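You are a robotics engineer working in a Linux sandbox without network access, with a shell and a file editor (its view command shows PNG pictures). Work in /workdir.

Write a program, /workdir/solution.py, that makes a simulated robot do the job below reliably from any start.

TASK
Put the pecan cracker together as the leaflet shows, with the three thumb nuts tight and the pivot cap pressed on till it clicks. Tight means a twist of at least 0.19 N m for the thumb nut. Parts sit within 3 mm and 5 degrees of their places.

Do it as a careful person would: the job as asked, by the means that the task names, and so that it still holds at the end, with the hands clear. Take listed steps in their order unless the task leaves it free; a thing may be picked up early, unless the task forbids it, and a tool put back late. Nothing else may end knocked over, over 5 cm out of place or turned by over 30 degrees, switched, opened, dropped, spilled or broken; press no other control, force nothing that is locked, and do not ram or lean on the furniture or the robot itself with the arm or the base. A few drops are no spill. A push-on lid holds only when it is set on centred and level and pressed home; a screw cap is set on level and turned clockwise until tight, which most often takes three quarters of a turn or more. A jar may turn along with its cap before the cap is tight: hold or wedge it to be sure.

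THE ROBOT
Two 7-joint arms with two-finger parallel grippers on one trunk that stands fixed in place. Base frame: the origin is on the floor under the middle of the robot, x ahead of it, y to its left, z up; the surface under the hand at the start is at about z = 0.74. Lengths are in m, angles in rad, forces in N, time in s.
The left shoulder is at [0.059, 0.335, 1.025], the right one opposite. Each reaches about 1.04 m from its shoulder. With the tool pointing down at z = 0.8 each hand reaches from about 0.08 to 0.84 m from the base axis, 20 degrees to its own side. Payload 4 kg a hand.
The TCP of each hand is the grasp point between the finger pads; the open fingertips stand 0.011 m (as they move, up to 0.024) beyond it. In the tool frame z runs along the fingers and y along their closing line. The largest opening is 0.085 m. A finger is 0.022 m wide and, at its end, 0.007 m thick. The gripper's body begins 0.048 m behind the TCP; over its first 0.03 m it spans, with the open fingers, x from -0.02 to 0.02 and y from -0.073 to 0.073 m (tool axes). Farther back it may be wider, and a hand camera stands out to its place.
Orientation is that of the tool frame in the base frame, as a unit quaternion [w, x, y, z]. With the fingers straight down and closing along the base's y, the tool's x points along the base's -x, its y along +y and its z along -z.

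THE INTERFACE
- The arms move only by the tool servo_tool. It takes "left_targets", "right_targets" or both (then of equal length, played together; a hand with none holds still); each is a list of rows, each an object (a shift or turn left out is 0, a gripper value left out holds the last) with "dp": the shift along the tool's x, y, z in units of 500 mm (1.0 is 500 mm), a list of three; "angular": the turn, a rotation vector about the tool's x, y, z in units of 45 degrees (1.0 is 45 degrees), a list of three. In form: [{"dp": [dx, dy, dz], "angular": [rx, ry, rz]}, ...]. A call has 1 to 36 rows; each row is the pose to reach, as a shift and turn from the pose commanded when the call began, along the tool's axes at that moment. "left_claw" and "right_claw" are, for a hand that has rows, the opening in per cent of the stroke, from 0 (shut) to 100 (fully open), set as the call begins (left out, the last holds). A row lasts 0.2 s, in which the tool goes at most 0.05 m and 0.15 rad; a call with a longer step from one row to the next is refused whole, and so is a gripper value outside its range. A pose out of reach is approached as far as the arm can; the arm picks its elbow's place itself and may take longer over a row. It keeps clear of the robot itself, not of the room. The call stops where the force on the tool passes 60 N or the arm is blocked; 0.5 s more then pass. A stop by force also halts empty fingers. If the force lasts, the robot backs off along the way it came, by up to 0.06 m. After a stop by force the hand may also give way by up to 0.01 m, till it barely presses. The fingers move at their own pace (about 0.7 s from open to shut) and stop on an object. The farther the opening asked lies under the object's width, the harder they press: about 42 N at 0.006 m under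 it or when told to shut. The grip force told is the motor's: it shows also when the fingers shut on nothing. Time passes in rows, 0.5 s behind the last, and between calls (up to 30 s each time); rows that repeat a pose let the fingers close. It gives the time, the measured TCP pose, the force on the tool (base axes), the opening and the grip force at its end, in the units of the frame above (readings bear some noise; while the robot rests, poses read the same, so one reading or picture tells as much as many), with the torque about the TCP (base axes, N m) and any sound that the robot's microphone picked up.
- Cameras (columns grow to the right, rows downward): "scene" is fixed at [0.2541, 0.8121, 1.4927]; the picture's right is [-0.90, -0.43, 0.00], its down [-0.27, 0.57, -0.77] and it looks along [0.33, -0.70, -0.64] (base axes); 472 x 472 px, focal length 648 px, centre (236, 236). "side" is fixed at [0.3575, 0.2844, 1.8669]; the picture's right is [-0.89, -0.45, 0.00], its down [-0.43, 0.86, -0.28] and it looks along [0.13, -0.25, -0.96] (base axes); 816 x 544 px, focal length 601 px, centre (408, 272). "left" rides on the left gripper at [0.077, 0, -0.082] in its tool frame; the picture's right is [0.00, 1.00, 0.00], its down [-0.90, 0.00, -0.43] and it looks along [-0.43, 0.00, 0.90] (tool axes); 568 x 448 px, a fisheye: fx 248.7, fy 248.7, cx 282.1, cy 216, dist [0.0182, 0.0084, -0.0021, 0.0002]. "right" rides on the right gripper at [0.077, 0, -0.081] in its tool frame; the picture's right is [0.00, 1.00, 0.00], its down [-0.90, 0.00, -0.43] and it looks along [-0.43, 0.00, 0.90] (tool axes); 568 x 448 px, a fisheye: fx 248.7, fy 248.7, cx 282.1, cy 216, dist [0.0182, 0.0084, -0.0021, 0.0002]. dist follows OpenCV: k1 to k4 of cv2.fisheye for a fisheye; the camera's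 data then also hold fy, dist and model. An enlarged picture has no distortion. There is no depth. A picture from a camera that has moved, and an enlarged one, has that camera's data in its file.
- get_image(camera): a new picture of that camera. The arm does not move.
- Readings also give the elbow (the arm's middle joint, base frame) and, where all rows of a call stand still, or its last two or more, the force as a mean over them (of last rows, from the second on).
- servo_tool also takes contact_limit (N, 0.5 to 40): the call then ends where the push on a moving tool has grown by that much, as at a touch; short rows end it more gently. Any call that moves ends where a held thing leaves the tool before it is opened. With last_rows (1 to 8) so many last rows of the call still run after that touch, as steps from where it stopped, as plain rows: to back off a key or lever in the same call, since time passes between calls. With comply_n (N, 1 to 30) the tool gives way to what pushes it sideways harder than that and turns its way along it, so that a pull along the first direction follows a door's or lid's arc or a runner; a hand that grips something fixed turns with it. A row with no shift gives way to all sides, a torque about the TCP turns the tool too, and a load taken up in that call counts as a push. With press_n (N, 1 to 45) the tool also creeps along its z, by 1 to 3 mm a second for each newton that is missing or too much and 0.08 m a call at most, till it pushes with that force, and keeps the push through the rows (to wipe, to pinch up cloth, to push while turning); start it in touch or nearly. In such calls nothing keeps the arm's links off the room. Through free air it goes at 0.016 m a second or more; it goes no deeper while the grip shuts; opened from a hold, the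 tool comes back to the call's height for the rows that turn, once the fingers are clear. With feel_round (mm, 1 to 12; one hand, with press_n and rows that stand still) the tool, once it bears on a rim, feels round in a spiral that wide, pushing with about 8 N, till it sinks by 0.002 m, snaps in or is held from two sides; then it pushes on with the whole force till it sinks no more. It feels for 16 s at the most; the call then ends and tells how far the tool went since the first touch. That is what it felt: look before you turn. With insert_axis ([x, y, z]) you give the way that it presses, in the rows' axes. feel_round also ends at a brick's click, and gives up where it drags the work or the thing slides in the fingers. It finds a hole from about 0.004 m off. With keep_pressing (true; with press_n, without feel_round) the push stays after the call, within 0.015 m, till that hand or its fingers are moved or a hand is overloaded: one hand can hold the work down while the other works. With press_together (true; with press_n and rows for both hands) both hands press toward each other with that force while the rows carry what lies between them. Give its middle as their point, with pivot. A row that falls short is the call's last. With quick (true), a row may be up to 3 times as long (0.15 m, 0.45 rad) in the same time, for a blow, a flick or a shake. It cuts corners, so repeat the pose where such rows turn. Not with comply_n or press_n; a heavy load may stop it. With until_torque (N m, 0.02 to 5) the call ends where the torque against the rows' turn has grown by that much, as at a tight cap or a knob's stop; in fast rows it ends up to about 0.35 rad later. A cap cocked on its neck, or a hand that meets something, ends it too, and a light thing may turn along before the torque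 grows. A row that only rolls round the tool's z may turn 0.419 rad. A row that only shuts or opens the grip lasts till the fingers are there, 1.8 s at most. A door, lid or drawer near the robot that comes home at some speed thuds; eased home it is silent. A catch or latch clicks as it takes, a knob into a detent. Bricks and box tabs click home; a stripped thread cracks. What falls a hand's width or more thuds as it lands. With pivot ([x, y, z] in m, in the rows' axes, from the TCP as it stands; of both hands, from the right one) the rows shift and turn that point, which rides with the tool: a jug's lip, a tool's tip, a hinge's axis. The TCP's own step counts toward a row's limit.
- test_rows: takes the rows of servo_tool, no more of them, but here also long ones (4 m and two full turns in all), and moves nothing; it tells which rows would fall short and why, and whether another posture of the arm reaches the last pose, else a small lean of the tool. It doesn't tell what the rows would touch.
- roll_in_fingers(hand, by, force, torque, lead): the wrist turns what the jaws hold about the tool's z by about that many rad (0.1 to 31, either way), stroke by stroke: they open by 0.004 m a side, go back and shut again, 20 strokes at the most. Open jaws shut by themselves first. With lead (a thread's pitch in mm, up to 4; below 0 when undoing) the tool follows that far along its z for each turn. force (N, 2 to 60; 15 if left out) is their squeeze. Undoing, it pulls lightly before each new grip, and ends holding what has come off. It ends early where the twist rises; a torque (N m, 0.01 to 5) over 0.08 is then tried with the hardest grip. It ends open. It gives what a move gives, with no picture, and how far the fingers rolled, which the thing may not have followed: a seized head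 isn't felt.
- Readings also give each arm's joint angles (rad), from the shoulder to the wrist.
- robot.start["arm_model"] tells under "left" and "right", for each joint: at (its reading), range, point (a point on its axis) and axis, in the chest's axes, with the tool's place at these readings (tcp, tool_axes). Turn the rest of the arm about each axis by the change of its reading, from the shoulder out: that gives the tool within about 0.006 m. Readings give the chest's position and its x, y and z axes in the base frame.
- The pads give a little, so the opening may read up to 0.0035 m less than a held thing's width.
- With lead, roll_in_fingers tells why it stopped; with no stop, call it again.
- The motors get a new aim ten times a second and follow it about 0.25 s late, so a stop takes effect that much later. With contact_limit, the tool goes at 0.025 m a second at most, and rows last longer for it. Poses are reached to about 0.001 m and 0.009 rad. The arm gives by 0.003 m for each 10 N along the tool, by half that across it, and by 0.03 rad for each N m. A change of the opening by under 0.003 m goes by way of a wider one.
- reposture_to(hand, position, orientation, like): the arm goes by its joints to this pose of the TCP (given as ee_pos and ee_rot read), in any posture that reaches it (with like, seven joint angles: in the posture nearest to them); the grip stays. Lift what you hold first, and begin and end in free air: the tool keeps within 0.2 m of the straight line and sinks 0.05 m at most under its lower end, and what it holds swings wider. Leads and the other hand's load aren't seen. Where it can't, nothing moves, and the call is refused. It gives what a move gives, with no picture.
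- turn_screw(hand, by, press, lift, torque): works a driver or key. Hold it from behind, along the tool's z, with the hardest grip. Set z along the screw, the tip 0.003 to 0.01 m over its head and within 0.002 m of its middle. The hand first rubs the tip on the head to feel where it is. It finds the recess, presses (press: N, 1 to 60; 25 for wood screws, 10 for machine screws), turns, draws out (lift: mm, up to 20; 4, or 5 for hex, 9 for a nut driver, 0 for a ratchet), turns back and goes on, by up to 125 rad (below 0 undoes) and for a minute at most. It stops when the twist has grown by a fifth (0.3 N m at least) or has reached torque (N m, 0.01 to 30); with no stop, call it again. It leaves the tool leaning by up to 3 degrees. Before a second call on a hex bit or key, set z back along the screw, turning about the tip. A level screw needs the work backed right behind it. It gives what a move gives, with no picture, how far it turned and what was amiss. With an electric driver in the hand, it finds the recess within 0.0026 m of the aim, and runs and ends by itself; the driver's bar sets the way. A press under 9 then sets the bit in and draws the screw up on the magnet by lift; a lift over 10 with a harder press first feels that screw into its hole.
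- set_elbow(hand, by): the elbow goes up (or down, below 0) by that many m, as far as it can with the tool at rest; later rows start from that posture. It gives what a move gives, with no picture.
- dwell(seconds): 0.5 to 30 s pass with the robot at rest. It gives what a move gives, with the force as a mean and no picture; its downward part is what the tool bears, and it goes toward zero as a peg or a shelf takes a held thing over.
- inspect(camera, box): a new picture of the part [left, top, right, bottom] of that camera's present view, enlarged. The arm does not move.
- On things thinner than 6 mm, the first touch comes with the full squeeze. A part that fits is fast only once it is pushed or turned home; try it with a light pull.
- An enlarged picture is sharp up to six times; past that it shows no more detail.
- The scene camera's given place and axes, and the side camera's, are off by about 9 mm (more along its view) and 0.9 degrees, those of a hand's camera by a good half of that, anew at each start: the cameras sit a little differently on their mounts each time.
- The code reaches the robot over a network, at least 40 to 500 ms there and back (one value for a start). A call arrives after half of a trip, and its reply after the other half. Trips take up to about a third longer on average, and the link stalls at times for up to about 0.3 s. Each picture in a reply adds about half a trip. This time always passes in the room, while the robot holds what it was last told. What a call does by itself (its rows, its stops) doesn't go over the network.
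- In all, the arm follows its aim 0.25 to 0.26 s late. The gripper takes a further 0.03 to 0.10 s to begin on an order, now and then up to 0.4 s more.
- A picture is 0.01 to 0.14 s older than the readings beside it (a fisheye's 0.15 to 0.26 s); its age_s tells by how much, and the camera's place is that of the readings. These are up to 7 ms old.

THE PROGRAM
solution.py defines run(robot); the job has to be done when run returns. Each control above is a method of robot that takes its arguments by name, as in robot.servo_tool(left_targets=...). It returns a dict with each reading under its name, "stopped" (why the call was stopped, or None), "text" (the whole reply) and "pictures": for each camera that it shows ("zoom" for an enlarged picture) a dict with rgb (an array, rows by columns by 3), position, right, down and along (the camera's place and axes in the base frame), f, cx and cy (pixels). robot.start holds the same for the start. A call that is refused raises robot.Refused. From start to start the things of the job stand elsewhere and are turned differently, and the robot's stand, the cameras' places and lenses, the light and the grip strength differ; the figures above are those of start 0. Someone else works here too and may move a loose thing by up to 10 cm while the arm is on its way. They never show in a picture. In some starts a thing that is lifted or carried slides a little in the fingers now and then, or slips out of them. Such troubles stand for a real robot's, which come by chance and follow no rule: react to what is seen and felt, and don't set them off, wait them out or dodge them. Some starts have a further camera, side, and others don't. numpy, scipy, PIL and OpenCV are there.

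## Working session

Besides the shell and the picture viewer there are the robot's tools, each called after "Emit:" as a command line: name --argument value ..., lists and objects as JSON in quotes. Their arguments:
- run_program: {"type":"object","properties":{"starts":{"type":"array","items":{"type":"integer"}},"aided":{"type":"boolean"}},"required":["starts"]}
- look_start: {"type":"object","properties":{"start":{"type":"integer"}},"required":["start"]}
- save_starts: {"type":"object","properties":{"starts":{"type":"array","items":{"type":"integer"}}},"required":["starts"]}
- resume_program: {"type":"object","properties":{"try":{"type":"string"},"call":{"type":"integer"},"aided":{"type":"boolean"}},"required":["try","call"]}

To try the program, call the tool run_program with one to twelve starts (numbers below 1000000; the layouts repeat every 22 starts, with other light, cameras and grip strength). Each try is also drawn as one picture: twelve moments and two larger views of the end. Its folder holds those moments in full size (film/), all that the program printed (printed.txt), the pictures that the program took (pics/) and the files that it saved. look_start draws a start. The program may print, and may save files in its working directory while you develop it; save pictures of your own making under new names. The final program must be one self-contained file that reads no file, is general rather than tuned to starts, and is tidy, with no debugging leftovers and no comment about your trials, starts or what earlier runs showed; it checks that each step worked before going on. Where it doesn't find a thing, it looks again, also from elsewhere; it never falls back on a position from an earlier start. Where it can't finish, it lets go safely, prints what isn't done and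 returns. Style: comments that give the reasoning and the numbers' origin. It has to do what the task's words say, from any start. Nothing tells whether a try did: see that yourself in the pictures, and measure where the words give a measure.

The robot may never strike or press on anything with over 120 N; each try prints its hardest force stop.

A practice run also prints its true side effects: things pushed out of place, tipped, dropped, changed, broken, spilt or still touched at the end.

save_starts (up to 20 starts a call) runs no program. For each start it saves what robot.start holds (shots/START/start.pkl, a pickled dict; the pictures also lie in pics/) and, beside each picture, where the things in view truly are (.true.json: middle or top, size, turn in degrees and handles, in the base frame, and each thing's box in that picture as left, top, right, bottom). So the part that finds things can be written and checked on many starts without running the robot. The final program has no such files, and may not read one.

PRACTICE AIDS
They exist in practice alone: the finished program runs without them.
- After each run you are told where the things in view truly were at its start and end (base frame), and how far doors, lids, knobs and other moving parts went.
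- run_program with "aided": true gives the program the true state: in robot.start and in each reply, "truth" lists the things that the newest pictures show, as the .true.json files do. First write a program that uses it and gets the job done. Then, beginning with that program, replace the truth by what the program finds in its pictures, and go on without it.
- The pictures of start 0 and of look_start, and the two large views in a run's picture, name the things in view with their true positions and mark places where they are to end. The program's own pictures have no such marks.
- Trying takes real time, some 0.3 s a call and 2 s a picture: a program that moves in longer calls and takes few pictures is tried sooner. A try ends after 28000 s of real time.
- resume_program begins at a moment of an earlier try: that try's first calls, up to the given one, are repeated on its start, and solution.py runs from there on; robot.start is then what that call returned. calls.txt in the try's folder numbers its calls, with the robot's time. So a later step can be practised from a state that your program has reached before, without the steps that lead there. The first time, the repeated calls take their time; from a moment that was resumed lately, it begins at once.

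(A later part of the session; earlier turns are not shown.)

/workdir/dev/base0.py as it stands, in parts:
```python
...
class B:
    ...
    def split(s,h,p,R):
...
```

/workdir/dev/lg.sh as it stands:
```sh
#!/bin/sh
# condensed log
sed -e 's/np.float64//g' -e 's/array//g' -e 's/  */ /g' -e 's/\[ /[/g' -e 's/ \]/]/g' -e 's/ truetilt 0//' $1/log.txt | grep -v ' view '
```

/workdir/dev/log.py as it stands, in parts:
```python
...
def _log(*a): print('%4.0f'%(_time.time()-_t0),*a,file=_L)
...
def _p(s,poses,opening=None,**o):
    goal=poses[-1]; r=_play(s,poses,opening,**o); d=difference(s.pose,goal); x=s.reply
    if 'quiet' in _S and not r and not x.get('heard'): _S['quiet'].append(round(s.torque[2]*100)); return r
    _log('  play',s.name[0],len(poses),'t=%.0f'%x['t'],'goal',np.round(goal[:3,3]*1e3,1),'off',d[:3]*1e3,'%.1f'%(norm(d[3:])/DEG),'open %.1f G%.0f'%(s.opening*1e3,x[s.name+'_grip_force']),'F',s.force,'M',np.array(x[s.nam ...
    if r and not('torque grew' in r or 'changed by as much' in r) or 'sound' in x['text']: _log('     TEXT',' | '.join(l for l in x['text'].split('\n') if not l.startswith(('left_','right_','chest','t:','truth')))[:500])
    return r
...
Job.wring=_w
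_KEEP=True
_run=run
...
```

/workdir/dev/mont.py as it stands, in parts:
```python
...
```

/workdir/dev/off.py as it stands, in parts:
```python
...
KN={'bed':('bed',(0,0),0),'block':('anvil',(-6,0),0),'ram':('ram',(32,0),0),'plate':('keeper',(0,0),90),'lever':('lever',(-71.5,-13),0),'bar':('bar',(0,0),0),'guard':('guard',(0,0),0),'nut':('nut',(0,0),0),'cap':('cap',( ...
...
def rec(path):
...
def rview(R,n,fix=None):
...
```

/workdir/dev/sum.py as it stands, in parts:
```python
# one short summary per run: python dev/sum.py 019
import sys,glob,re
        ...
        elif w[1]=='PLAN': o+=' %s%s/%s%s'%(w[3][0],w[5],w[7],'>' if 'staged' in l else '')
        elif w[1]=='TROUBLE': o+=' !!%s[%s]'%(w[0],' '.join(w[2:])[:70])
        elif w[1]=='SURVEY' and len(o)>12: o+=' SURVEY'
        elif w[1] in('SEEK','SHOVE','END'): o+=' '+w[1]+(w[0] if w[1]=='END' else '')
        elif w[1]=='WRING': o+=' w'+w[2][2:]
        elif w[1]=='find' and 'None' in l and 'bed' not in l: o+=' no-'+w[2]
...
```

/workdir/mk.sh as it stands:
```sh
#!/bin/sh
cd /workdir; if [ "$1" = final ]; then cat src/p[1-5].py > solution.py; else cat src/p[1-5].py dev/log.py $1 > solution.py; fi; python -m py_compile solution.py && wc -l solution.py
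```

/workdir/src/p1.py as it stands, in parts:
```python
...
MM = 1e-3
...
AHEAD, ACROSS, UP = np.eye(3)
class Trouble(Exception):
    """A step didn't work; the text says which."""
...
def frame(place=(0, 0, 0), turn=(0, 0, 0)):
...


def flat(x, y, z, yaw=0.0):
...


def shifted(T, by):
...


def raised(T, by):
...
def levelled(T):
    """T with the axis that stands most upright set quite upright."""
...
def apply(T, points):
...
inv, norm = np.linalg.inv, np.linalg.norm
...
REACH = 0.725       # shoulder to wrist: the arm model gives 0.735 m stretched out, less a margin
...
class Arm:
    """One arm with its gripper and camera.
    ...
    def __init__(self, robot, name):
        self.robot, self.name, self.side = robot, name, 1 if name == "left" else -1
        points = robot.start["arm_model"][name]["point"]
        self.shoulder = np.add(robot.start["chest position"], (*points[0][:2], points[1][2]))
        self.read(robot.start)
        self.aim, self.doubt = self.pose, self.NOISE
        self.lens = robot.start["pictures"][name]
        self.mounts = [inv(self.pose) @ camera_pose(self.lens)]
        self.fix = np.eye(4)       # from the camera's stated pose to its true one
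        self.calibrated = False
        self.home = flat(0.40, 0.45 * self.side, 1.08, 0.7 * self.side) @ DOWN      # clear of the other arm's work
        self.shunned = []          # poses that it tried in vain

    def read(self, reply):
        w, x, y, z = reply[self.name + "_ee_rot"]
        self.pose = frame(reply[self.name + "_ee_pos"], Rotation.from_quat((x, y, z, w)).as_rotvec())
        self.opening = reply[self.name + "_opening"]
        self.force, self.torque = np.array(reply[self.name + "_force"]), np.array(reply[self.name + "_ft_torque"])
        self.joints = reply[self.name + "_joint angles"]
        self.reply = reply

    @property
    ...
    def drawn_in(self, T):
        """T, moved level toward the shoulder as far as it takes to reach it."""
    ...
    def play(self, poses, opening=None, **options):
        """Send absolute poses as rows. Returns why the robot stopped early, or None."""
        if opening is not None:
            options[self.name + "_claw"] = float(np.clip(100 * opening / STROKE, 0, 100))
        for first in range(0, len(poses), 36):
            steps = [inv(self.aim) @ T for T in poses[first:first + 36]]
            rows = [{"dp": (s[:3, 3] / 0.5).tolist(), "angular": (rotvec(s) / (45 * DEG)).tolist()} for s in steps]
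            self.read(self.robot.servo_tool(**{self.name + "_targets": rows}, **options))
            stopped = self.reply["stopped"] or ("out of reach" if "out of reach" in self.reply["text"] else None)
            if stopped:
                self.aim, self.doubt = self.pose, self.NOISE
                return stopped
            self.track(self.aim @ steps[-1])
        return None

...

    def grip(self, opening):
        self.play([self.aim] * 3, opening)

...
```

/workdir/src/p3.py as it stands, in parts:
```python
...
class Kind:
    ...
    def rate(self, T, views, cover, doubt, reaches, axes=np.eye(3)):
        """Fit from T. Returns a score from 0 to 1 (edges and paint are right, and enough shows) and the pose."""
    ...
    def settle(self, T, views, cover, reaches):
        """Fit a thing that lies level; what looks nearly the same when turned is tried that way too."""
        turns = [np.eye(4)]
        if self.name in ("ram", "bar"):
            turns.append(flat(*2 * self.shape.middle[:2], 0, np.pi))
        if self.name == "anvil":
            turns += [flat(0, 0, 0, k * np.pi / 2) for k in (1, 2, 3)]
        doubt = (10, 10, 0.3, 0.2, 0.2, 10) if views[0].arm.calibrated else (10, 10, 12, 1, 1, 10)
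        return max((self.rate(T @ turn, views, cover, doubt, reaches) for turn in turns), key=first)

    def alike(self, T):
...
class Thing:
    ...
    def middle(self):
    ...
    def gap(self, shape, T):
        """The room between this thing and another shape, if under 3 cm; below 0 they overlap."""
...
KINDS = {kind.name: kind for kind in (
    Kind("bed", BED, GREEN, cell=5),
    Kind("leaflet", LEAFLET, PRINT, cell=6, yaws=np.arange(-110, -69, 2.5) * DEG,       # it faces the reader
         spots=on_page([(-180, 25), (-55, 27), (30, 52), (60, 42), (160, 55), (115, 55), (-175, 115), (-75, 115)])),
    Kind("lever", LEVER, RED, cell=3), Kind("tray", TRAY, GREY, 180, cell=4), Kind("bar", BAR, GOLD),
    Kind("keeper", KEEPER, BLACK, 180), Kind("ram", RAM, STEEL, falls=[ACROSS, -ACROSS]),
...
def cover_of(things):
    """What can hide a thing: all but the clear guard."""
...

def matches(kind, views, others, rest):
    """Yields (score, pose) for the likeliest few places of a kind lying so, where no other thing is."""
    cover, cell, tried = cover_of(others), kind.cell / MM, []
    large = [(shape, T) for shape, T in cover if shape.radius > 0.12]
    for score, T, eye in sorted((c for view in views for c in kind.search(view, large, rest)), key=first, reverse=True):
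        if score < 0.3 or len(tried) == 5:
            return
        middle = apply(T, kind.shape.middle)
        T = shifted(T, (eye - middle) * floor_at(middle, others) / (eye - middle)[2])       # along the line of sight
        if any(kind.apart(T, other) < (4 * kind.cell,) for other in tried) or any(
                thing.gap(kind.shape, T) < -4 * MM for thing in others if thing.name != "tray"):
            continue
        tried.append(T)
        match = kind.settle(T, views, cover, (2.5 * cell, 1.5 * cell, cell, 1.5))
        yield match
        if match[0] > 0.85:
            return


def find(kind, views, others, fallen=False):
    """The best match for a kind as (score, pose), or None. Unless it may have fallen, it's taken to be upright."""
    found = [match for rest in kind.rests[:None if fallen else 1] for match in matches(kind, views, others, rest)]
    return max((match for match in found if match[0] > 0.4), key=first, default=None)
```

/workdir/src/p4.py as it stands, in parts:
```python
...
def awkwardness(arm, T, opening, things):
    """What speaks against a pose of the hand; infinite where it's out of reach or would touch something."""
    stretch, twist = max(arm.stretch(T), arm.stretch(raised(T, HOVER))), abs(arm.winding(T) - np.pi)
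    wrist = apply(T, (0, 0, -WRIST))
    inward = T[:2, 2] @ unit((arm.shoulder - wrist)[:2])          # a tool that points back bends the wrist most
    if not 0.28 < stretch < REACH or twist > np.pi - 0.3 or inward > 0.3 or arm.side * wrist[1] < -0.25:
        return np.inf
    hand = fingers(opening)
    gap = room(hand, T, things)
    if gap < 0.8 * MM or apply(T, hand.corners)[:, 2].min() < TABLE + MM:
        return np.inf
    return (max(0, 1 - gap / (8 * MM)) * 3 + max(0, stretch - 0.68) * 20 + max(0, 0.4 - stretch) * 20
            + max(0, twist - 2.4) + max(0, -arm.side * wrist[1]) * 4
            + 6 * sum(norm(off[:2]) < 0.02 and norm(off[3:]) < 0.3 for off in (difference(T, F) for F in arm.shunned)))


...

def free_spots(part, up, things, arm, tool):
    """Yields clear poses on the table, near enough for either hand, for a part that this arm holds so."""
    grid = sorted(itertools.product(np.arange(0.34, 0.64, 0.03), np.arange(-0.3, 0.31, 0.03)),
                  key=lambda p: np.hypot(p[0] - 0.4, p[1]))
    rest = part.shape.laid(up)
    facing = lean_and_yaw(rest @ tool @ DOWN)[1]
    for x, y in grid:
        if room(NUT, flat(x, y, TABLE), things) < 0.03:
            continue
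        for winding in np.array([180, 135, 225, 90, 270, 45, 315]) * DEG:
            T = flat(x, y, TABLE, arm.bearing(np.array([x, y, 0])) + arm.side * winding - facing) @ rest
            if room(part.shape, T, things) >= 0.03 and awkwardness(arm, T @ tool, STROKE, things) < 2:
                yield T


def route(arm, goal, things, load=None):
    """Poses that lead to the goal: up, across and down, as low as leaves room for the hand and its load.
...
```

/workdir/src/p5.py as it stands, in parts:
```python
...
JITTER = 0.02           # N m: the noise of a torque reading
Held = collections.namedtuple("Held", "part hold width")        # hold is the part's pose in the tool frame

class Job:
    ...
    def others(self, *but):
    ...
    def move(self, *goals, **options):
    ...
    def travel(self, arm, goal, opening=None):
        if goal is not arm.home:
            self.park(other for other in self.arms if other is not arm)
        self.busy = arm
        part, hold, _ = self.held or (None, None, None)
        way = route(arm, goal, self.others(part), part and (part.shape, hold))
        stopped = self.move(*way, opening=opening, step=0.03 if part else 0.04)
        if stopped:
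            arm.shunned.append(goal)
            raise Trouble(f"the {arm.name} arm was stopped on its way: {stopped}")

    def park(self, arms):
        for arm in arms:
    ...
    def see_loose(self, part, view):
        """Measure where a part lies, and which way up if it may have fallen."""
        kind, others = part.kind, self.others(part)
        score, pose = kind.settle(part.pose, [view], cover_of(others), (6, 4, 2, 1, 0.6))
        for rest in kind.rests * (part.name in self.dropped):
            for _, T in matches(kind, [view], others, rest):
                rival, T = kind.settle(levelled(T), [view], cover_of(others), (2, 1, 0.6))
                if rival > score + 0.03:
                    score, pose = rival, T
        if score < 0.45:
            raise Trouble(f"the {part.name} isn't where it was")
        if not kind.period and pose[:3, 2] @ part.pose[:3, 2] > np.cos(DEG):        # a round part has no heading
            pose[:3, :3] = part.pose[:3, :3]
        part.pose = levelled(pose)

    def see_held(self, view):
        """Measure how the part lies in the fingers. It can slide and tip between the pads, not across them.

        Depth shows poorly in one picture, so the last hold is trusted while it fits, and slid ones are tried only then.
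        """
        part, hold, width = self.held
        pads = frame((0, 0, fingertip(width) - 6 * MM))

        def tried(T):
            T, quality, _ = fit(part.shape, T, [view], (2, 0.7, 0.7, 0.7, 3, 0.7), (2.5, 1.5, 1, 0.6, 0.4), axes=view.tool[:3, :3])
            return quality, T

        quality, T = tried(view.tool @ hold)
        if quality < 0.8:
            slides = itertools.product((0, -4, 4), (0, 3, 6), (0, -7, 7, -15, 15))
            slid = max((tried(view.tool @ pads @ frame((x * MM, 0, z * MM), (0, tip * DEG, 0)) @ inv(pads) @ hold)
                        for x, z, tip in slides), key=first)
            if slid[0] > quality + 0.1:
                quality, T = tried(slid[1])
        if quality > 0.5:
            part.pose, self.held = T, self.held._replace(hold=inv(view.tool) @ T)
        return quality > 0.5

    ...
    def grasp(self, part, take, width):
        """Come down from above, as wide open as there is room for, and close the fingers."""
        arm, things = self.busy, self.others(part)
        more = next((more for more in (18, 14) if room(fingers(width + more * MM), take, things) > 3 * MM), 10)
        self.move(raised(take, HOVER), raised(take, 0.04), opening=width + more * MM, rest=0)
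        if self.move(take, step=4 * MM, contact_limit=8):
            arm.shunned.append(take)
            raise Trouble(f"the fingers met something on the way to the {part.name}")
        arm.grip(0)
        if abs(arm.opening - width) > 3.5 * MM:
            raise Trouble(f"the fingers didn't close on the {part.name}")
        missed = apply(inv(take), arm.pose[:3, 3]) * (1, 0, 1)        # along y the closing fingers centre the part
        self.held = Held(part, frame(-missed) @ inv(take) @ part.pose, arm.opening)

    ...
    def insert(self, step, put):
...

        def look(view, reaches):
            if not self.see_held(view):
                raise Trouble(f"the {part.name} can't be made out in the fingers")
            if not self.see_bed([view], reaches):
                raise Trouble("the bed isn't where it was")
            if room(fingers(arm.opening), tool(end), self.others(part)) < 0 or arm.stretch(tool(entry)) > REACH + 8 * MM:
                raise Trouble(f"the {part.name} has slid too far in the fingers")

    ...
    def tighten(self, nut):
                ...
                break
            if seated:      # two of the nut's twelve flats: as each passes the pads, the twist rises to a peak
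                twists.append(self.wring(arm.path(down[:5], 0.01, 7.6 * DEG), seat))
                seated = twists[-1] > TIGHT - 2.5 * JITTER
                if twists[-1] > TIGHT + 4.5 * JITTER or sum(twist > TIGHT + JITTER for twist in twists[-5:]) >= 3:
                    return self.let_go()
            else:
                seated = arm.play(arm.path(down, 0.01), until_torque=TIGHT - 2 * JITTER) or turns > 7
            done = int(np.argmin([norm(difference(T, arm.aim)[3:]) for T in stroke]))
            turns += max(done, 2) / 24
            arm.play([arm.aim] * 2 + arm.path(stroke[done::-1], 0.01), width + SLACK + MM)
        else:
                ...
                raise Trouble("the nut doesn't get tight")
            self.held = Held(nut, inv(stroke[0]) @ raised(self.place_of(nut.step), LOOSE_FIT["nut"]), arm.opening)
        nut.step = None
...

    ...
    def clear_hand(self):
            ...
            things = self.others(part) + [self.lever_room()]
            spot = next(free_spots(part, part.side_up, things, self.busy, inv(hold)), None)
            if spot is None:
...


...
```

```bash
cd /workdir && for s in 220 225 222; do echo == $s; dev/lg.sh runs/023_start$s | grep -v "fit#" | grep -m1 -B4 "TROUBLE the fingers met" | cut -c1-250; done; echo; dev/lg.sh runs/023_start222 | grep -B7 "TROUBLE the fingers didn't\|TROUBLE the cap isn't" | cut -c1-200; echo == 236;  dev/lg.sh runs/023_start236 | sed -n '/^1036/,/^1330/p' | grep "find nut\|PLAN\|see_held\|conta=10\|TEXT" | cut -c1-230 | head -24
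```

```text
== 220
 725 play l 16 t=262 goal [400. 450. 1080.] off [-0.6 -1.3 0.1] 0.2 open 85.2 G0 F [0. 0.2 -0.1] M [-0.02 0.03 0.] q7 2.6 
 727 play r 21 t=267 goal [394.7 -13.4 821.2] off [-1.65 0.46 -1.16] 0.1 open 85.3 G0 F [0.1 -0.1 -0.1] M [0.02 0.04 0.01] q7 1.6 
 771 play r 2 t=285 goal [394.8 -12.6 801.1] off [-0.44 -0.59 0.07] 0.1 open 48.3 G0 F [-0.2 -1.2 0.] M [0.01 -0.01 0.01] q7 1.6 
 772 play r 12 t=288 goal [394.8 -12.6 761.1] off [0.96 0.81 11.17] 0.6 open 48.3 G0 F [1.1 0.3 1.2] M [0.03 -0.02 -0.04] q7 1.6 conta=8 STOP row 10 (right hand): force on tool changed by as much as was 
 772 TROUBLE the fingers met something on the way to the anvil
== 225
 624 play l 17 t=214 goal [400. 450. 1080.] off [-1.9 -2.9 -2.5] 0.1 open 85.0 G0 F [-0.5 -0.3 -0.3] M [0. 0.03 -0.02] q7 2.3 
 626 play r 21 t=220 goal [375.5 -13.4 821.2] off [-0.73 -1.01 1.94] 0.2 open 85.0 G0 F [0.3 -0.2 -0.5] M [-0.01 0.02 0.] q7 1.6 
 706 play r 2 t=240 goal [375.5 -12.4 801.2] off [-0.37 -0.06 -0.1] 0.2 open 48.5 G0 F [-0.4 0.6 -0.6] M [-0.01 0. -0.03] q7 1.6 
 707 play r 12 t=242 goal [375.5 -12.4 761.2] off [-2.97 1.54 17.9] 0.5 open 48.5 G0 F [0.4 0.3 0.3] M [-0.02 -0.02 0.01] q7 1.7 conta=8 STOP row 8 (right hand): force on tool changed by as much as was 
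 707 TROUBLE the fingers met something on the way to the anvil
== 222
 651 PLAN anvil left grip 2 tilt 0 cost 8.0 staged
 663 play l 36 t=217 goal [407. 24.4 829.6] off [-0.06 -2.33 -0.67] 0.2 open 85.3 G0 F [0. 0.3 0.6] M [0.01 0. -0.03] q7 -1.7 
 717 play l 2 t=234 goal [409.1 26. 809.5] off [1.11 -0.51 -0.64] 0.3 open 48.1 G0 F [0.4 0. -0.5] M [0.04 0. 0.01] q7 -1.7 
 719 play l 12 t=236 goal [409.1 26. 769.5] off [-2.09 0.39 9.56] 0.4 open 48.6 G2 F [-0.1 0.3 3.1] M [0.08 0.08 0.] q7 -1.7 conta=8 STOP row 10 (left hand): force on tool changed by as much as was 
 719 TROUBLE the fingers met something on the way to the anvil

1588 PLAN keeper left grip 1 tilt 4 cost 4.5 direct
1591 play r 25 t=971 goal [400. -450. 1080.] off [1.5 -1.4 -0.8] 0.4 open 85.3 G0 F [1.1 -0.8 0.9] M [0.06 -0.03 -0.01] q7 2.0 
1593 play l 29 t=977 goal [710.3 207. 817.3] off [-0.17 -0.13 -0.39] 0.3 open 85.2 G0 F [-0.1 0.1 0.1] M [0.01 -0.02 0.] q7 -0.7 
1595 fit#472 see_loose keeper v [57] q 0.97 seen 0.27 moved [-0.4 -0.05 0.07] [0.04 -0.07 0.06] lean 0.1 err [0.08 0.12 -0.11] yaw -0
1595 play l 2 t=979 goal [709.9 207. 797.4] off [-0.37 -1.78 -0.27] 0.2 open 85.2 G0 F [-0.5 1.2 -0.1] M [-0.03 0. -0.01] q7 -0.7 
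1597 play l 12 t=982 goal [709.9 207. 757.4] off [0.53 -0.88 -0.77] 0.2 open 85.2 G0 F [1. -0.2 -0.3] M [-0.01 0.02 -0.01] q7 -0.7 conta=8 
1598 play l 3 t=985 goal [709.9 206.8 757.3] off [2.06 0.19 7.24] 0.3 open 0.3 G20 F [-0.4 1.9 9.] M [-0.01 0.09 -0.04] q7 -0.7 
1598 TROUBLE the fingers didn't close on the keeper
--
2378 play l 1 t=1864 goal [398.1 56. 783.6] off [-1.44 -0.41 1.21] 0.2 open 19.2 G25 F [0.3 -0.3 0.5] M [0.05 0.01 -0.02] q7 1.8 
2380 play l 13 t=1867 goal [398.1 56. 767.6] off [0.06 0.19 0.91] 0.2 open 19.2 G25 F [-0.2 0.1 -0.3] M [0.01 0. 0.] q7 1.8 conta=5 
2381 play l 3 t=1868 goal [398.2 56. 767.7] off [0.15 0.18 0.92] 0.2 open 27.2 G0 F [-0.3 -0.1 0.3] M [0. 0.02 -0.01] q7 1.8 
2381 play l 4 t=1870 goal [398.2 56. 827.8] off [-1.47 1.87 0.32] 0.2 open 27.2 G0 F [0.3 -0.1 0.5] M [-0.01 0.02 0.] q7 1.7 
2383 play l 21 t=1875 goal [400. 450. 1080.] off [0.2 -0.8 1.7] 0.2 open 27.2 G0 F [-0.9 -0.4 -0.1] M [0. -0.05 0.01] q7 2.3 
2387 play r 38 t=1885 goal [400.9 15.8 828.2] off [0.11 0.85 0.29] 0.4 open 85.2 G0 F [-0.5 -0.6 0.4] M [0.02 -0.04 0.] q7 -1.6 
2388 fit#642 see_loose cap v [97] q 0.14 seen 0.12 moved [2.04 1.71 0.] [0. -0. 2.43] lean 90.0 err [0.52 -26. 10.] yaw 0 truetilt 180
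2388 TROUBLE the cap isn't where it was
== 236
1099 find nut ('0.96', ([757.97, -326.59, 747.57]), '-0') err [-0.03 0.41 -0.01] yaw 0
1105 find nut ('0.90', ([820.52, -330.46, 747.57]), '0') err [-0.48 0.54 -0.01] yaw 0
1112 find nut ('0.87', ([823.1 , -331.43, 747.49]), '-51') err [2.1 -0.43 15.07] yaw 0
1115 PLAN nut right grip 0 tilt 12 cost 4.5 direct
1129 TEXT right hand out of reach, approached as far as the arm can: row 26 (row 26: joint 7 at its end (1 is at the shoulder); short by 0.017 m and 0.14 rad) | right joints allow a turn about the tool's z of: [0.0, -6.109]
1129 TEXT right hand out of reach, approached as far as the arm can: row 1 (row 1: joint 7 at its end (1 is at the shoulder); short by 0.019 m and 0.0 rad) | right joints allow a turn about the tool's z of: [0.0, -6.109]
1183 find nut ('0.93', ([758.36, -327.27, 747.64]), '1') err [0.36 -0.27 0.07] yaw 0
1187 find nut ('0.93', ([820.92, -331.15, 747.59]), '-1') err [-0.08 -0.15 0.01] yaw 0
1192 find nut ('0.89', ([401.64, -1.25, 747.57]), '2') err [-289.36 307.75 -0.] yaw 0
1194 PLAN nut right grip 0 tilt 12 cost 4.5 direct
1206 TEXT right hand out of reach, approached as far as the arm can: row 25 (row 25: joint 7 at its end (1 is at the shoulder); short by 0.011 m and 0.07 rad) | right joints allow a turn about the tool's z of: [0.0, -6.109]
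1207 TEXT right hand out of reach, approached as far as the arm can: row 1 (row 1: joint 7 at its end (1 is at the shoulder); short by 0.011 m and 0.0 rad) | right joints allow a turn about the tool's z of: [0.0, -6.109]
1259 find nut ('0.92', ([758.17, -327.23, 747.62]), '0') err [0.17 -0.23 0.05] yaw 0
1265 find nut ('0.95', ([759.94, -327.64, 747.49]), '-39') err [1.94 -0.64 15.07] yaw 0
1271 find nut ('0.93', ([821.1 , -331.08, 747.54]), '-1') err [0.1 -0.08 -0.03] yaw 0
1294 PLAN nut right grip 0 tilt 12 cost 5.5 direct
1321 fit#642 see_held nut v [58] q 0.97 seen 0.08 moved [0.33 0.06 -0.09] [0.5 -1.31 -0.04] lean 1.6 
1324 fit#644 see_held nut v [59] q 0.87 seen 0.08 moved [-0.22 -0.02 -0.03] [-0.17 0.49 -0.02] lean 0.6 
1327 play r 12 t=688 goal [748.9 4.8 814.5] off [0.13 0.31 0.83] 0.5 open 25.3 G35 F [-2.7 1.1 2.2] M [0.12 0.09 0.07] q7 -2.9 conta=10 
1340 TEXT right hand out of reach, approached as far as the arm can: row 13 (row 13: joint 7 at its end (1 is at the shoulder); short by 0.001 m and 0.07 rad) | right joints allow a turn about the tool's z of: [0.0, -6.109]
1341 TEXT right hand out of reach, approached as far as the arm can: row 3 (row 3: joint 7 at its end (1 is at the shoulder); short by 0.001 m and 0.07 rad) | right joints allow a turn about the tool's z of: [0.0, -6.109]
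1363 TEXT right hand out of reach, approached as far as the arm can: row 1 (row 1: joint 7 at its end (1 is at the shoulder); short by 0.001 m and 0.07 rad) | right joints allow a turn about the tool's z of: [0.0, -6.109]
1364 TEXT right hand out of reach, approached as far as the arm can: row 3 (row 3: joint 7 at its end (1 is at the shoulder); short by 0.001 m and 0.07 rad) | right joints allow a turn about the tool's z of: [0.0, -6.109]
1371 TEXT right hand out of reach, approached as far as the arm can: row 21 (row 21: joint 7 at its end (1 is at the shoulder); short by 0.001 m and 0.07 rad) | right joints allow a turn about the tool's z of: [0.0, -6.109]
```

```bash
cd /workdir && dev/lg.sh runs/023_start222 | sed -n '/^1598/,$p' | grep -m1 "find keeper"; dev/lg.sh runs/023_start236 | sed -n '/^1321/,$p' | grep -v TEXT | cut -c1-215 | head -24; dev/lg.sh runs/023_start236 | grep -B3 -A1 "doesn't get tight" | cut -c1-215;  ls runs/023_start236/pics | grep png | tail -n 12 | tr '\n' ' '
```

```text
1633 find keeper ('0.85', ([728.35, 264.83, 744.68]), '112') err [18.35 57.83 -0.12] yaw -12
1321 fit#642 see_held nut v [58] q 0.97 seen 0.08 moved [0.33 0.06 -0.09] [0.5 -1.31 -0.04] lean 1.6 
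1321 fit#643 see_bed bed v [58] q 0.90 seen 0.88 moved [-0.1 0.13 0.35] [0.01 0.02 -0.05] lean 0.0 
1322 play r 3 t=685 goal [749. 4.9 827.6] off [-1.22 0.08 0.44] 0.3 open 25.3 G35 F [0.5 -0.3 -1.] M [-0.04 -0.03 0.01] q7 -2.9 
1324 fit#644 see_held nut v [59] q 0.87 seen 0.08 moved [-0.22 -0.02 -0.03] [-0.17 0.49 -0.02] lean 0.6 
1324 fit#645 see_bed bed v [59] q 0.95 seen 0.40 moved [-0.37 0.02 0.2] [0.04 0.03 -0.12] lean 0.1 
1327 play r 12 t=688 goal [748.9 4.8 814.5] off [0.13 0.31 0.83] 0.5 open 25.3 G35 F [-2.7 1.1 2.2] M [0.12 0.09 0.07] q7 -2.9 conta=10 
1328 play r 3 t=690 goal [748.9 4.8 814.7] off [0.85 -0.24 -0.51] 0.4 open 33.2 G0 F [-0.1 -0.3 0.7] M [0. 0.01 0.01] q7 -2.9 
1329 play r 4 t=691 goal [749.1 4.8 874.6] off [1.46 -1.3 -0.24] 0.3 open 33.2 G0 F [-0.9 0.1 0.3] M [0.01 -0.02 0.] q7 -3.0 
1329 TIGHTEN nut call 201
1331 play r 13 t=695 goal [749.2 2.4 870.1] off [0.17 0.2 -0.31] 0.3 open 33.2 G0 F [-0.1 -0.3 -0.1] M [0.03 -0.01 -0.02] q7 -2.1 
1333 fit#646 see_bed bed v [60] q 0.93 seen 0.64 moved [0.31 0.4 0.06] [-0.02 -0. 0.07] lean 0.0 
1335 play r 18 t=699 goal [749.4 2.9 809.9] off [0.73 0.32 -1.17] 0.3 open 33.2 G0 F [-0.1 0.2 0.1] M [-0.03 0. -0.02] q7 -2.1 conta=8 
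1336 play r 3 t=701 goal [749.5 2.9 809.7] off [-0.05 0.7 -0.6] 0.4 open 25.4 G34 F [-3.5 0.3 0.3] M [0.03 0.06 0.02] q7 -2.1 
1340 play r 16 t=704 goal [747.4 6.9 809.7] off [0.3 -1.33 -0.76] 19.4 open 25.4 G35 F [3.7 2.1 -0.3] M [0.04 -0.03 -0.01] q7 -3.1 until=0.15 STOP out of reach 
1341 play r 15 t=706 goal [749.4 2.9 809.9] off [-2.87 3.82 -0.37] 55.5 open 33.4 G0 F [-0.5 -0.1 -0.3] M [-0.01 -0.01 0.02] q7 -3.1 STOP out of reach 
1342 play r 3 t=707 goal [746.5 6.7 809.5] off [0.4 -1.1 0.4] 0.3 open 25.6 G35 F [-0.5 -3.3 -0.8] M [-0.06 -0.01 -0.02] q7 -3.1 
1363 play r 1 t=725 goal [747.3 6. 809.7] off [-0.23 -0.27 -0.1] 4.7 open 25.4 G35 F [-2.5 -3.5 0.6] M [0. 0.02 0.01] q7 -3.1 STOP out of reach 
1363 WRING 0.07 [0, -4, -1, -2, -1, -2, -3, -1, -1, 2, 1, 2, 3, 0, 7, 3, -4, 6, 2, 0, 2]
1364 play r 15 t=727 goal [749.4 2.9 809.9] off [-2.57 3.52 -0.37] 55.9 open 33.1 G0 F [-0.4 -0.1 0.] M [0. 0.01 0.] q7 -3.1 STOP out of reach 
1365 play r 3 t=728 goal [746.8 6.4 809.5] off [0.1 -0.9 0.1] 0.1 open 24.9 G35 F [-0.3 -2.1 0.] M [-0.07 -0.04 -0.02] q7 -3.1 
1371 play r 24 t=733 goal [747.4 6.9 809.7] off [-0.2 -1.43 -0.06] 19.6 open 24.9 G34 F [0.8 -1.1 2.] M [0. -0.01 -0.04] q7 -3.1 until=0.15 STOP out of reach 
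1372 play r 15 t=734 goal [749.4 2.9 809.9] off [-2.17 2.32 -1.37] 55.4 open 32.9 G0 F [-0.3 -0.9 0.1] M [0.01 0.03 -0.01] q7 -3.1 STOP out of reach 
1373 play r 3 t=736 goal [747.2 5.2 808.5] off [0. 0. 0.1] 0.0 open 25.1 G35 F [0.6 0.4 0.7] M [0. 0. 0.01] q7 -3.1 
1392 play r 1 t=754 goal [747.3 6. 809.7] off [-0.23 -0.17 -0.9] 4.6 open 25.1 G35 F [1.9 -0.4 -2.4] M [0. -0.04 0.03] q7 -3.1 STOP out of reach 
2337 TEXT right hand out of reach, approached as far as the arm can: row 3 (row 3: joint 7 at its end (1 is at the shoulder); short by 0.001 m and 0.07 rad) | right joints allow a turn about the tool's z of: [0.0, -
2339 play r 3 t=1670 goal [747. 5.8 809.5] off [0. 0.1 0.1] 0.1 open 24.7 G35 F [0.8 -0.6 0.6] M [-0.02 0.01 0.] q7 -3.1 
2340 play r 23 t=1671 goal [747. 5.9 829.6] off [0. 0.05 -19.95] 0.1 open 24.7 G35 F [0. -0.9 1.4] M [0.02 0.06 -0.01] q7 -3.1 conta=3 STOP row 4 (right hand): force on tool changed by as much as was 
2340 TROUBLE the nut doesn't get tight
2340 CLEAR_HAND call 1100
202_zoom.png 209_zoom.png 211_zoom.png 214_zoom.png 216_zoom.png 219_zoom.png 221_zoom.png 223_zoom.png 227_zoom.png 232_zoom.png 234_zoom.png 239_zoom.png 
```

```bash
cd /workdir && python - <<'E'
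def sub(f,a,b):
    s=open(f).read(); assert s.count(a)==1,(f,s.count(a),a); open(f,'w').write(s.replace(a,b))
f='src/p1.py'
sub(f,'''        self.read(robot.start)
        self.aim, self.doubt = self.pose, self.NOISE
''','''        self.stuck = False         # it has fallen short of a pose
        self.twisted = False       # its wrist may have flipped, or its elbow wandered off
        self.read(robot.start)
        self.aim, self.doubt, self.posture = self.pose, self.NOISE, self.joints
''')
sub(f,'''        self.reply = reply
''','''        self.twisted |= self.joints[5] < 0.3 or self.pose[2, 2] > -0.5      # a nearly straight wrist, a steep lean
        self.reply = reply
''')
sub(f,'''            stopped = self.reply["stopped"] or ("out of reach" if "out of reach" in self.reply["text"] else None)
''','''            short = "out of reach" in self.reply["text"]
            stopped, self.stuck = self.reply["stopped"] or ("out of reach" if short else None), self.stuck or short
''')
sub(f,'''    def grip(self, opening):''','''    def straighten(self):
        """Go home by the joints, into the posture of the start."""
        x, y, z, w = Rotation.from_matrix(self.home[:3, :3]).as_quat().tolist()
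        self.read(self.robot.reposture_to(hand=self.name, position=self.home[:3, 3].tolist(), orientation=[w, x, y, z],
                                          like=list(self.posture)))
        self.aim, self.doubt, self.stuck, self.twisted = self.pose, self.NOISE, False, False

    def grip(self, opening):''')
f='src/p4.py'
sub(f,'''    if not 0.28 < stretch < REACH or twist > np.pi - 0.3 or inward > 0.3 or arm.side * wrist[1] < -0.25:
        return np.inf
''','''    outward = max(0, -inward) * (T[2, 2] > -0.5)                  # steep and in line with the forearm, it flips the wrist
    if (not 0.35 < stretch < REACH or twist > np.pi - 0.3 or inward > 0.3 or outward > 0.35
            or wrist[0] < 0.22 or arm.side * wrist[1] < -0.25):
        return np.inf
''')
sub(f,"max(0, 0.4 - stretch) * 20","outward * 5")
f='src/p5.py'
sub(f,'''        self.busy = arm
        part, hold, _ = self.held or (None, None, None)
        way = route(arm, goal, self.others(part), part and (part.shape, hold))
''','''        self.busy = arm
        if arm.stuck or arm.twisted and not self.held:
            # The joints' way is known only to 0.2 m, so it begins high up and back from the leaflet.
            high = arm.drawn_in(raised(arm.aim, max(0, 0.95 - arm.aim[2, 3])))
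            self.move(high, shifted(high, (min(0, 0.55 - high[0, 3]), 0, 0)), step=0.03)
            arm.straighten()
        part = self.held and self.held.part
        way = route(arm, goal, self.others(part), part and (part.shape, self.held.hold))
''')
sub(f,'''"part hold width")        # hold is the part's pose in the tool frame''','''"part hold width up")     # its pose in the tool frame; its axis that was up''')
sub(f,"part, hold, width = self.held\n","part, hold, width, _ = self.held\n")
sub(f,"inv(take) @ part.pose, arm.opening)","inv(take) @ part.pose, arm.opening, part.side_up)")
sub(f,'''LOOSE_FIT["nut"]), arm.opening)''','''LOOSE_FIT["nut"]), arm.opening, UP)''')
sub(f,"part, hold, _ = self.held\n","part, hold, _, up = self.held\n")
sub(f,"free_spots(part, part.side_up, things","free_spots(part, up, things")
sub(f,'''        for rest in kind.rests * (part.name in self.dropped):
            for _, T in matches(kind, [view], others, rest):
                rival, T = kind.settle(levelled(T), [view], cover_of(others), (2, 1, 0.6))
                if rival > score + 0.03:
                    score, pose = rival, T
''','''        rival = part.name in self.dropped and find(kind, [view], others, fallen=True)
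        if rival and rival[0] > score + 0.03:
            score, pose = rival
''')
sub(f,'''            done = int(np.argmin(''','''            if arm.stuck:
                raise Trouble("the arm can't follow the nut round")
            done = int(np.argmin(''')
sub(f,'''        if self.move(take, step=4 * MM, contact_limit=8):
            arm.shunned.append(take)
            raise Trouble(f"the fingers met something on the way to the {part.name}")
''','''        if self.move(take, step=4 * MM, contact_limit=8):
            arm.shunned.append(take)
            raise Trouble(f"the fingers were stopped on the way to the {part.name}")
''')
f='src/p3.py'
sub(f,'''        turns = [np.eye(4)]
        if self.name in ("ram", "bar"):
            turns.append(flat(*2 * self.shape.middle[:2], 0, np.pi))
        if self.name == "anvil":
            turns += [flat(0, 0, 0, k * np.pi / 2) for k in (1, 2, 3)]
        doubt = (10, 10, 0.3, 0.2, 0.2, 10) if views[0].arm.calibrated else (10, 10, 12, 1, 1, 10)
        return max((self.rate(T @ turn, views, cover, doubt, reaches) for turn in turns), key=first)
''','''        count = {"ram": 2, "bar": 2, "anvil": 4}.get(self.name, 1)
        pivot = frame(apply(T, self.shape.middle * (self.name != "anvil", 1, 1)))       # the anvil's nose counts for little
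        starts = [pivot @ flat(0, 0, 0, k * 2 * np.pi / count) @ inv(pivot) @ T for k in range(count)]
        doubt = (10, 10, 0.3, 0.2, 0.2, 10) if views[0].arm.calibrated else (10, 10, 12, 1, 1, 10)
        return max((self.rate(start, views, cover, doubt, reaches) for start in starts), key=first)
''')
sub(f,"def matches(kind, views, others, rest):","def matches(kind, views, others, rest, reaches):")
sub(f,"    cover, cell, tried = cover_of(others), kind.cell / MM, []\n","    cover, tried = cover_of(others), []\n")
sub(f,'''                thing.gap(kind.shape, T) < -4 * MM for thing in others if thing.name != "tray"):''',
'''                thing.gap(kind.shape, T) < -4 * MM or norm(thing.middle - apply(T, kind.shape.middle)) < 12 * MM
                for thing in others if thing.name != "tray"):''')
sub(f,"(2.5 * cell, 1.5 * cell, cell, 1.5))","reaches)")
sub(f,'''    found = [match for rest in kind.rests[:None if fallen else 1] for match in matches(kind, views, others, rest)]
''','''    reaches = [kind.cell / MM * k for k in (2.5, 1.5, 1)] + [1.5] + [0.8] * fallen        # its sides differ in details
    found = [match for rest in kind.rests[:None if fallen else 1] for match in matches(kind, views, others, rest, reaches)]
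''')
E
cat > dev/t10.py <<'E'
# rests on recorded close-ups
from off import *
for p in sys.argv[2:]:
    R=rec(p); seen=set()
    for f in R['fits']:
        if f['tag'] not in('take','see_loose') or f['name'] not in sys.argv[1] or f['views'][0] in seen: continue
        seen.add(f['views'][0]); v=rview(R,f['views'][0],f['fix']); k=KINDS[f['name']]; th=[Thing(KINDS[n],T) for n,T in f['things']]
        t=min([t for t in f['truth'] if KN.get(t['name'].split()[-1],[0])[0]==f['name']],key=lambda t:norm(t['centre']-f['T'][:3,3]),default={'tilt':-1,'centre':[0,0,0]})
        o=[]; t0=time.time()
        for r in k.rests:
            m=max(matches(k,[v],th,r,[k.cell/MM*x for x in(2.5,1.5,1)]+[1.5,.8]),key=first,default=None)
            o.append('%.2f'%m[0] if m else '-')
        print(p[9:],'v%d'%f['views'][0],f['name'],'T%d z%.0f'%(t['tilt'],t['centre'][2]*1e3-740),*o,'(%.0fs)'%(time.time()-t0),end=' | ')
    print()
E
cd dev; export OMP_NUM_THREADS=1; (python t10.py anvil,nut 023_start220 023_start225 023_start228 > /tmp/o1 2>&1 &  python t10.py anvil,nut 023_start237 023_start238 023_start241 > /tmp/o2 2>&1; wait); cat /tmp/o1 /tmp/o2
```

```text
220 v12 anvil T0 z13 0.90 0.70 0.62 0.63 0.59 (6s) | 220 v14 anvil T0 z13 0.96 0.83 0.62 0.66 0.51 (7s) | 220 v23 anvil T90 z15 0.63 0.72 0.75 0.79 0.66 (8s) | 220 v31 anvil T180 z13 0.93 0.97 0.72 0.66 0.59 (6s) | 220 v32 anvil T180 z13 0.81 0.90 0.70 0.62 0.58 (5s) | 
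225 v12 anvil T0 z13 0.95 0.84 0.70 0.63 0.59 (8s) | 225 v21 anvil T90 z15 0.63 0.63 0.89 0.80 0.73 (8s) | 225 v29 anvil T90 z15 0.57 0.74 0.90 0.80 0.70 (5s) | 225 v31 anvil T0 z13 0.89 0.76 0.69 0.69 0.64 (6s) | 225 v35 nut T0 z7 0.92 0.51 0.62 (0s) | 225 v37 nut T90 z13 0.71 0.65 0.94 (0s) | 
228 v12 anvil T0 z13 0.87 0.73 0.62 0.61 0.59 (7s) | 228 v14 anvil T0 z13 0.97 0.83 0.61 0.65 0.53 (10s) | 228 v23 anvil T90 z21 0.40 0.44 0.73 0.73 0.88 (5s) | 228 v24 anvil T90 z21 0.62 0.61 0.73 0.72 0.93 (8s) | 228 v25 anvil T90 z21 0.58 0.58 0.68 0.69 0.91 (8s) | 
237 v12 anvil T0 z13 0.95 0.81 0.61 0.61 0.57 (6s) | 237 v14 anvil T0 z13 0.93 0.79 0.63 0.62 0.55 (9s) | 237 v23 anvil T90 z21 0.66 0.58 0.71 0.71 0.87 (7s) | 237 v25 anvil T90 z21 0.65 0.71 0.70 0.71 0.85 (7s) | 237 v26 anvil T90 z21 0.54 0.61 0.67 0.68 0.90 (8s) | 237 v28 anvil T0 z13 0.95 0.80 0.62 0.62 0.57 (8s) | 237 v32 nut T0 z7 0.95 0.45 0.79 (0s) | 237 v34 nut T90 z13 0.72 0.63 0.93 (1s) | 
238 v12 anvil T0 z13 0.95 0.75 0.61 0.64 0.63 (5s) | 238 v14 anvil T0 z13 0.98 0.77 0.61 0.56 0.48 (8s) | 238 v23 anvil T90 z21 0.55 0.57 0.62 0.62 0.84 (8s) | 238 v24 anvil T90 z21 0.45 0.59 0.64 0.64 0.85 (9s) | 238 v26 anvil T0 z13 0.92 0.73 0.64 0.67 0.62 (8s) | 238 v30 nut T0 z7 0.90 0.44 0.72 (0s) | 238 v32 nut T90 z13 0.71 0.59 0.91 (1s) | 
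241 v12 anvil T0 z13 0.92 0.75 0.70 0.68 0.68 (8s) | 241 v14 anvil T0 z13 0.95 0.85 0.63 0.61 0.55 (8s) | 241 v23 anvil T90 z21 0.66 0.59 0.66 0.66 0.91 (6s) | 
```

```bash
cd /workdir && python - <<'E'
s=open('dev/log.py').read()
s=s.replace("'q7 %.1f'%s.joints[6]","'q567 %.1f %.1f %.1f'%tuple(s.joints[4:])")
s=s.replace("_KEEP=True","""_st=Arm.straighten
def _s(s):
    q=np.array(s.joints); p=s.pose[:3,3]; _st(s); _log('STRAIGHTEN',s.name,q,p,np.array(s.joints),s.reply['stopped'])
Arm.straighten=_s
_KEEP=True""")
open('dev/log.py','w').write(s)
s=open('dev/sum.py').read()
s=s.replace("        elif w[1]=='WRING'","        elif w[1]=='STRAIGHTEN': o+=' ^'\n        elif w[1]=='WRING'").replace("' '.join(w[2:])[:70]","' '.join(w[2:]).replace('the ','').replace('was stopped on its way','')[:60]").replace("o+=' SURVEY'","o+=' S'")
open('dev/sum.py','w').write(s)
E
./mk.sh out/tumble.py
```

```text
1532 solution.py
```

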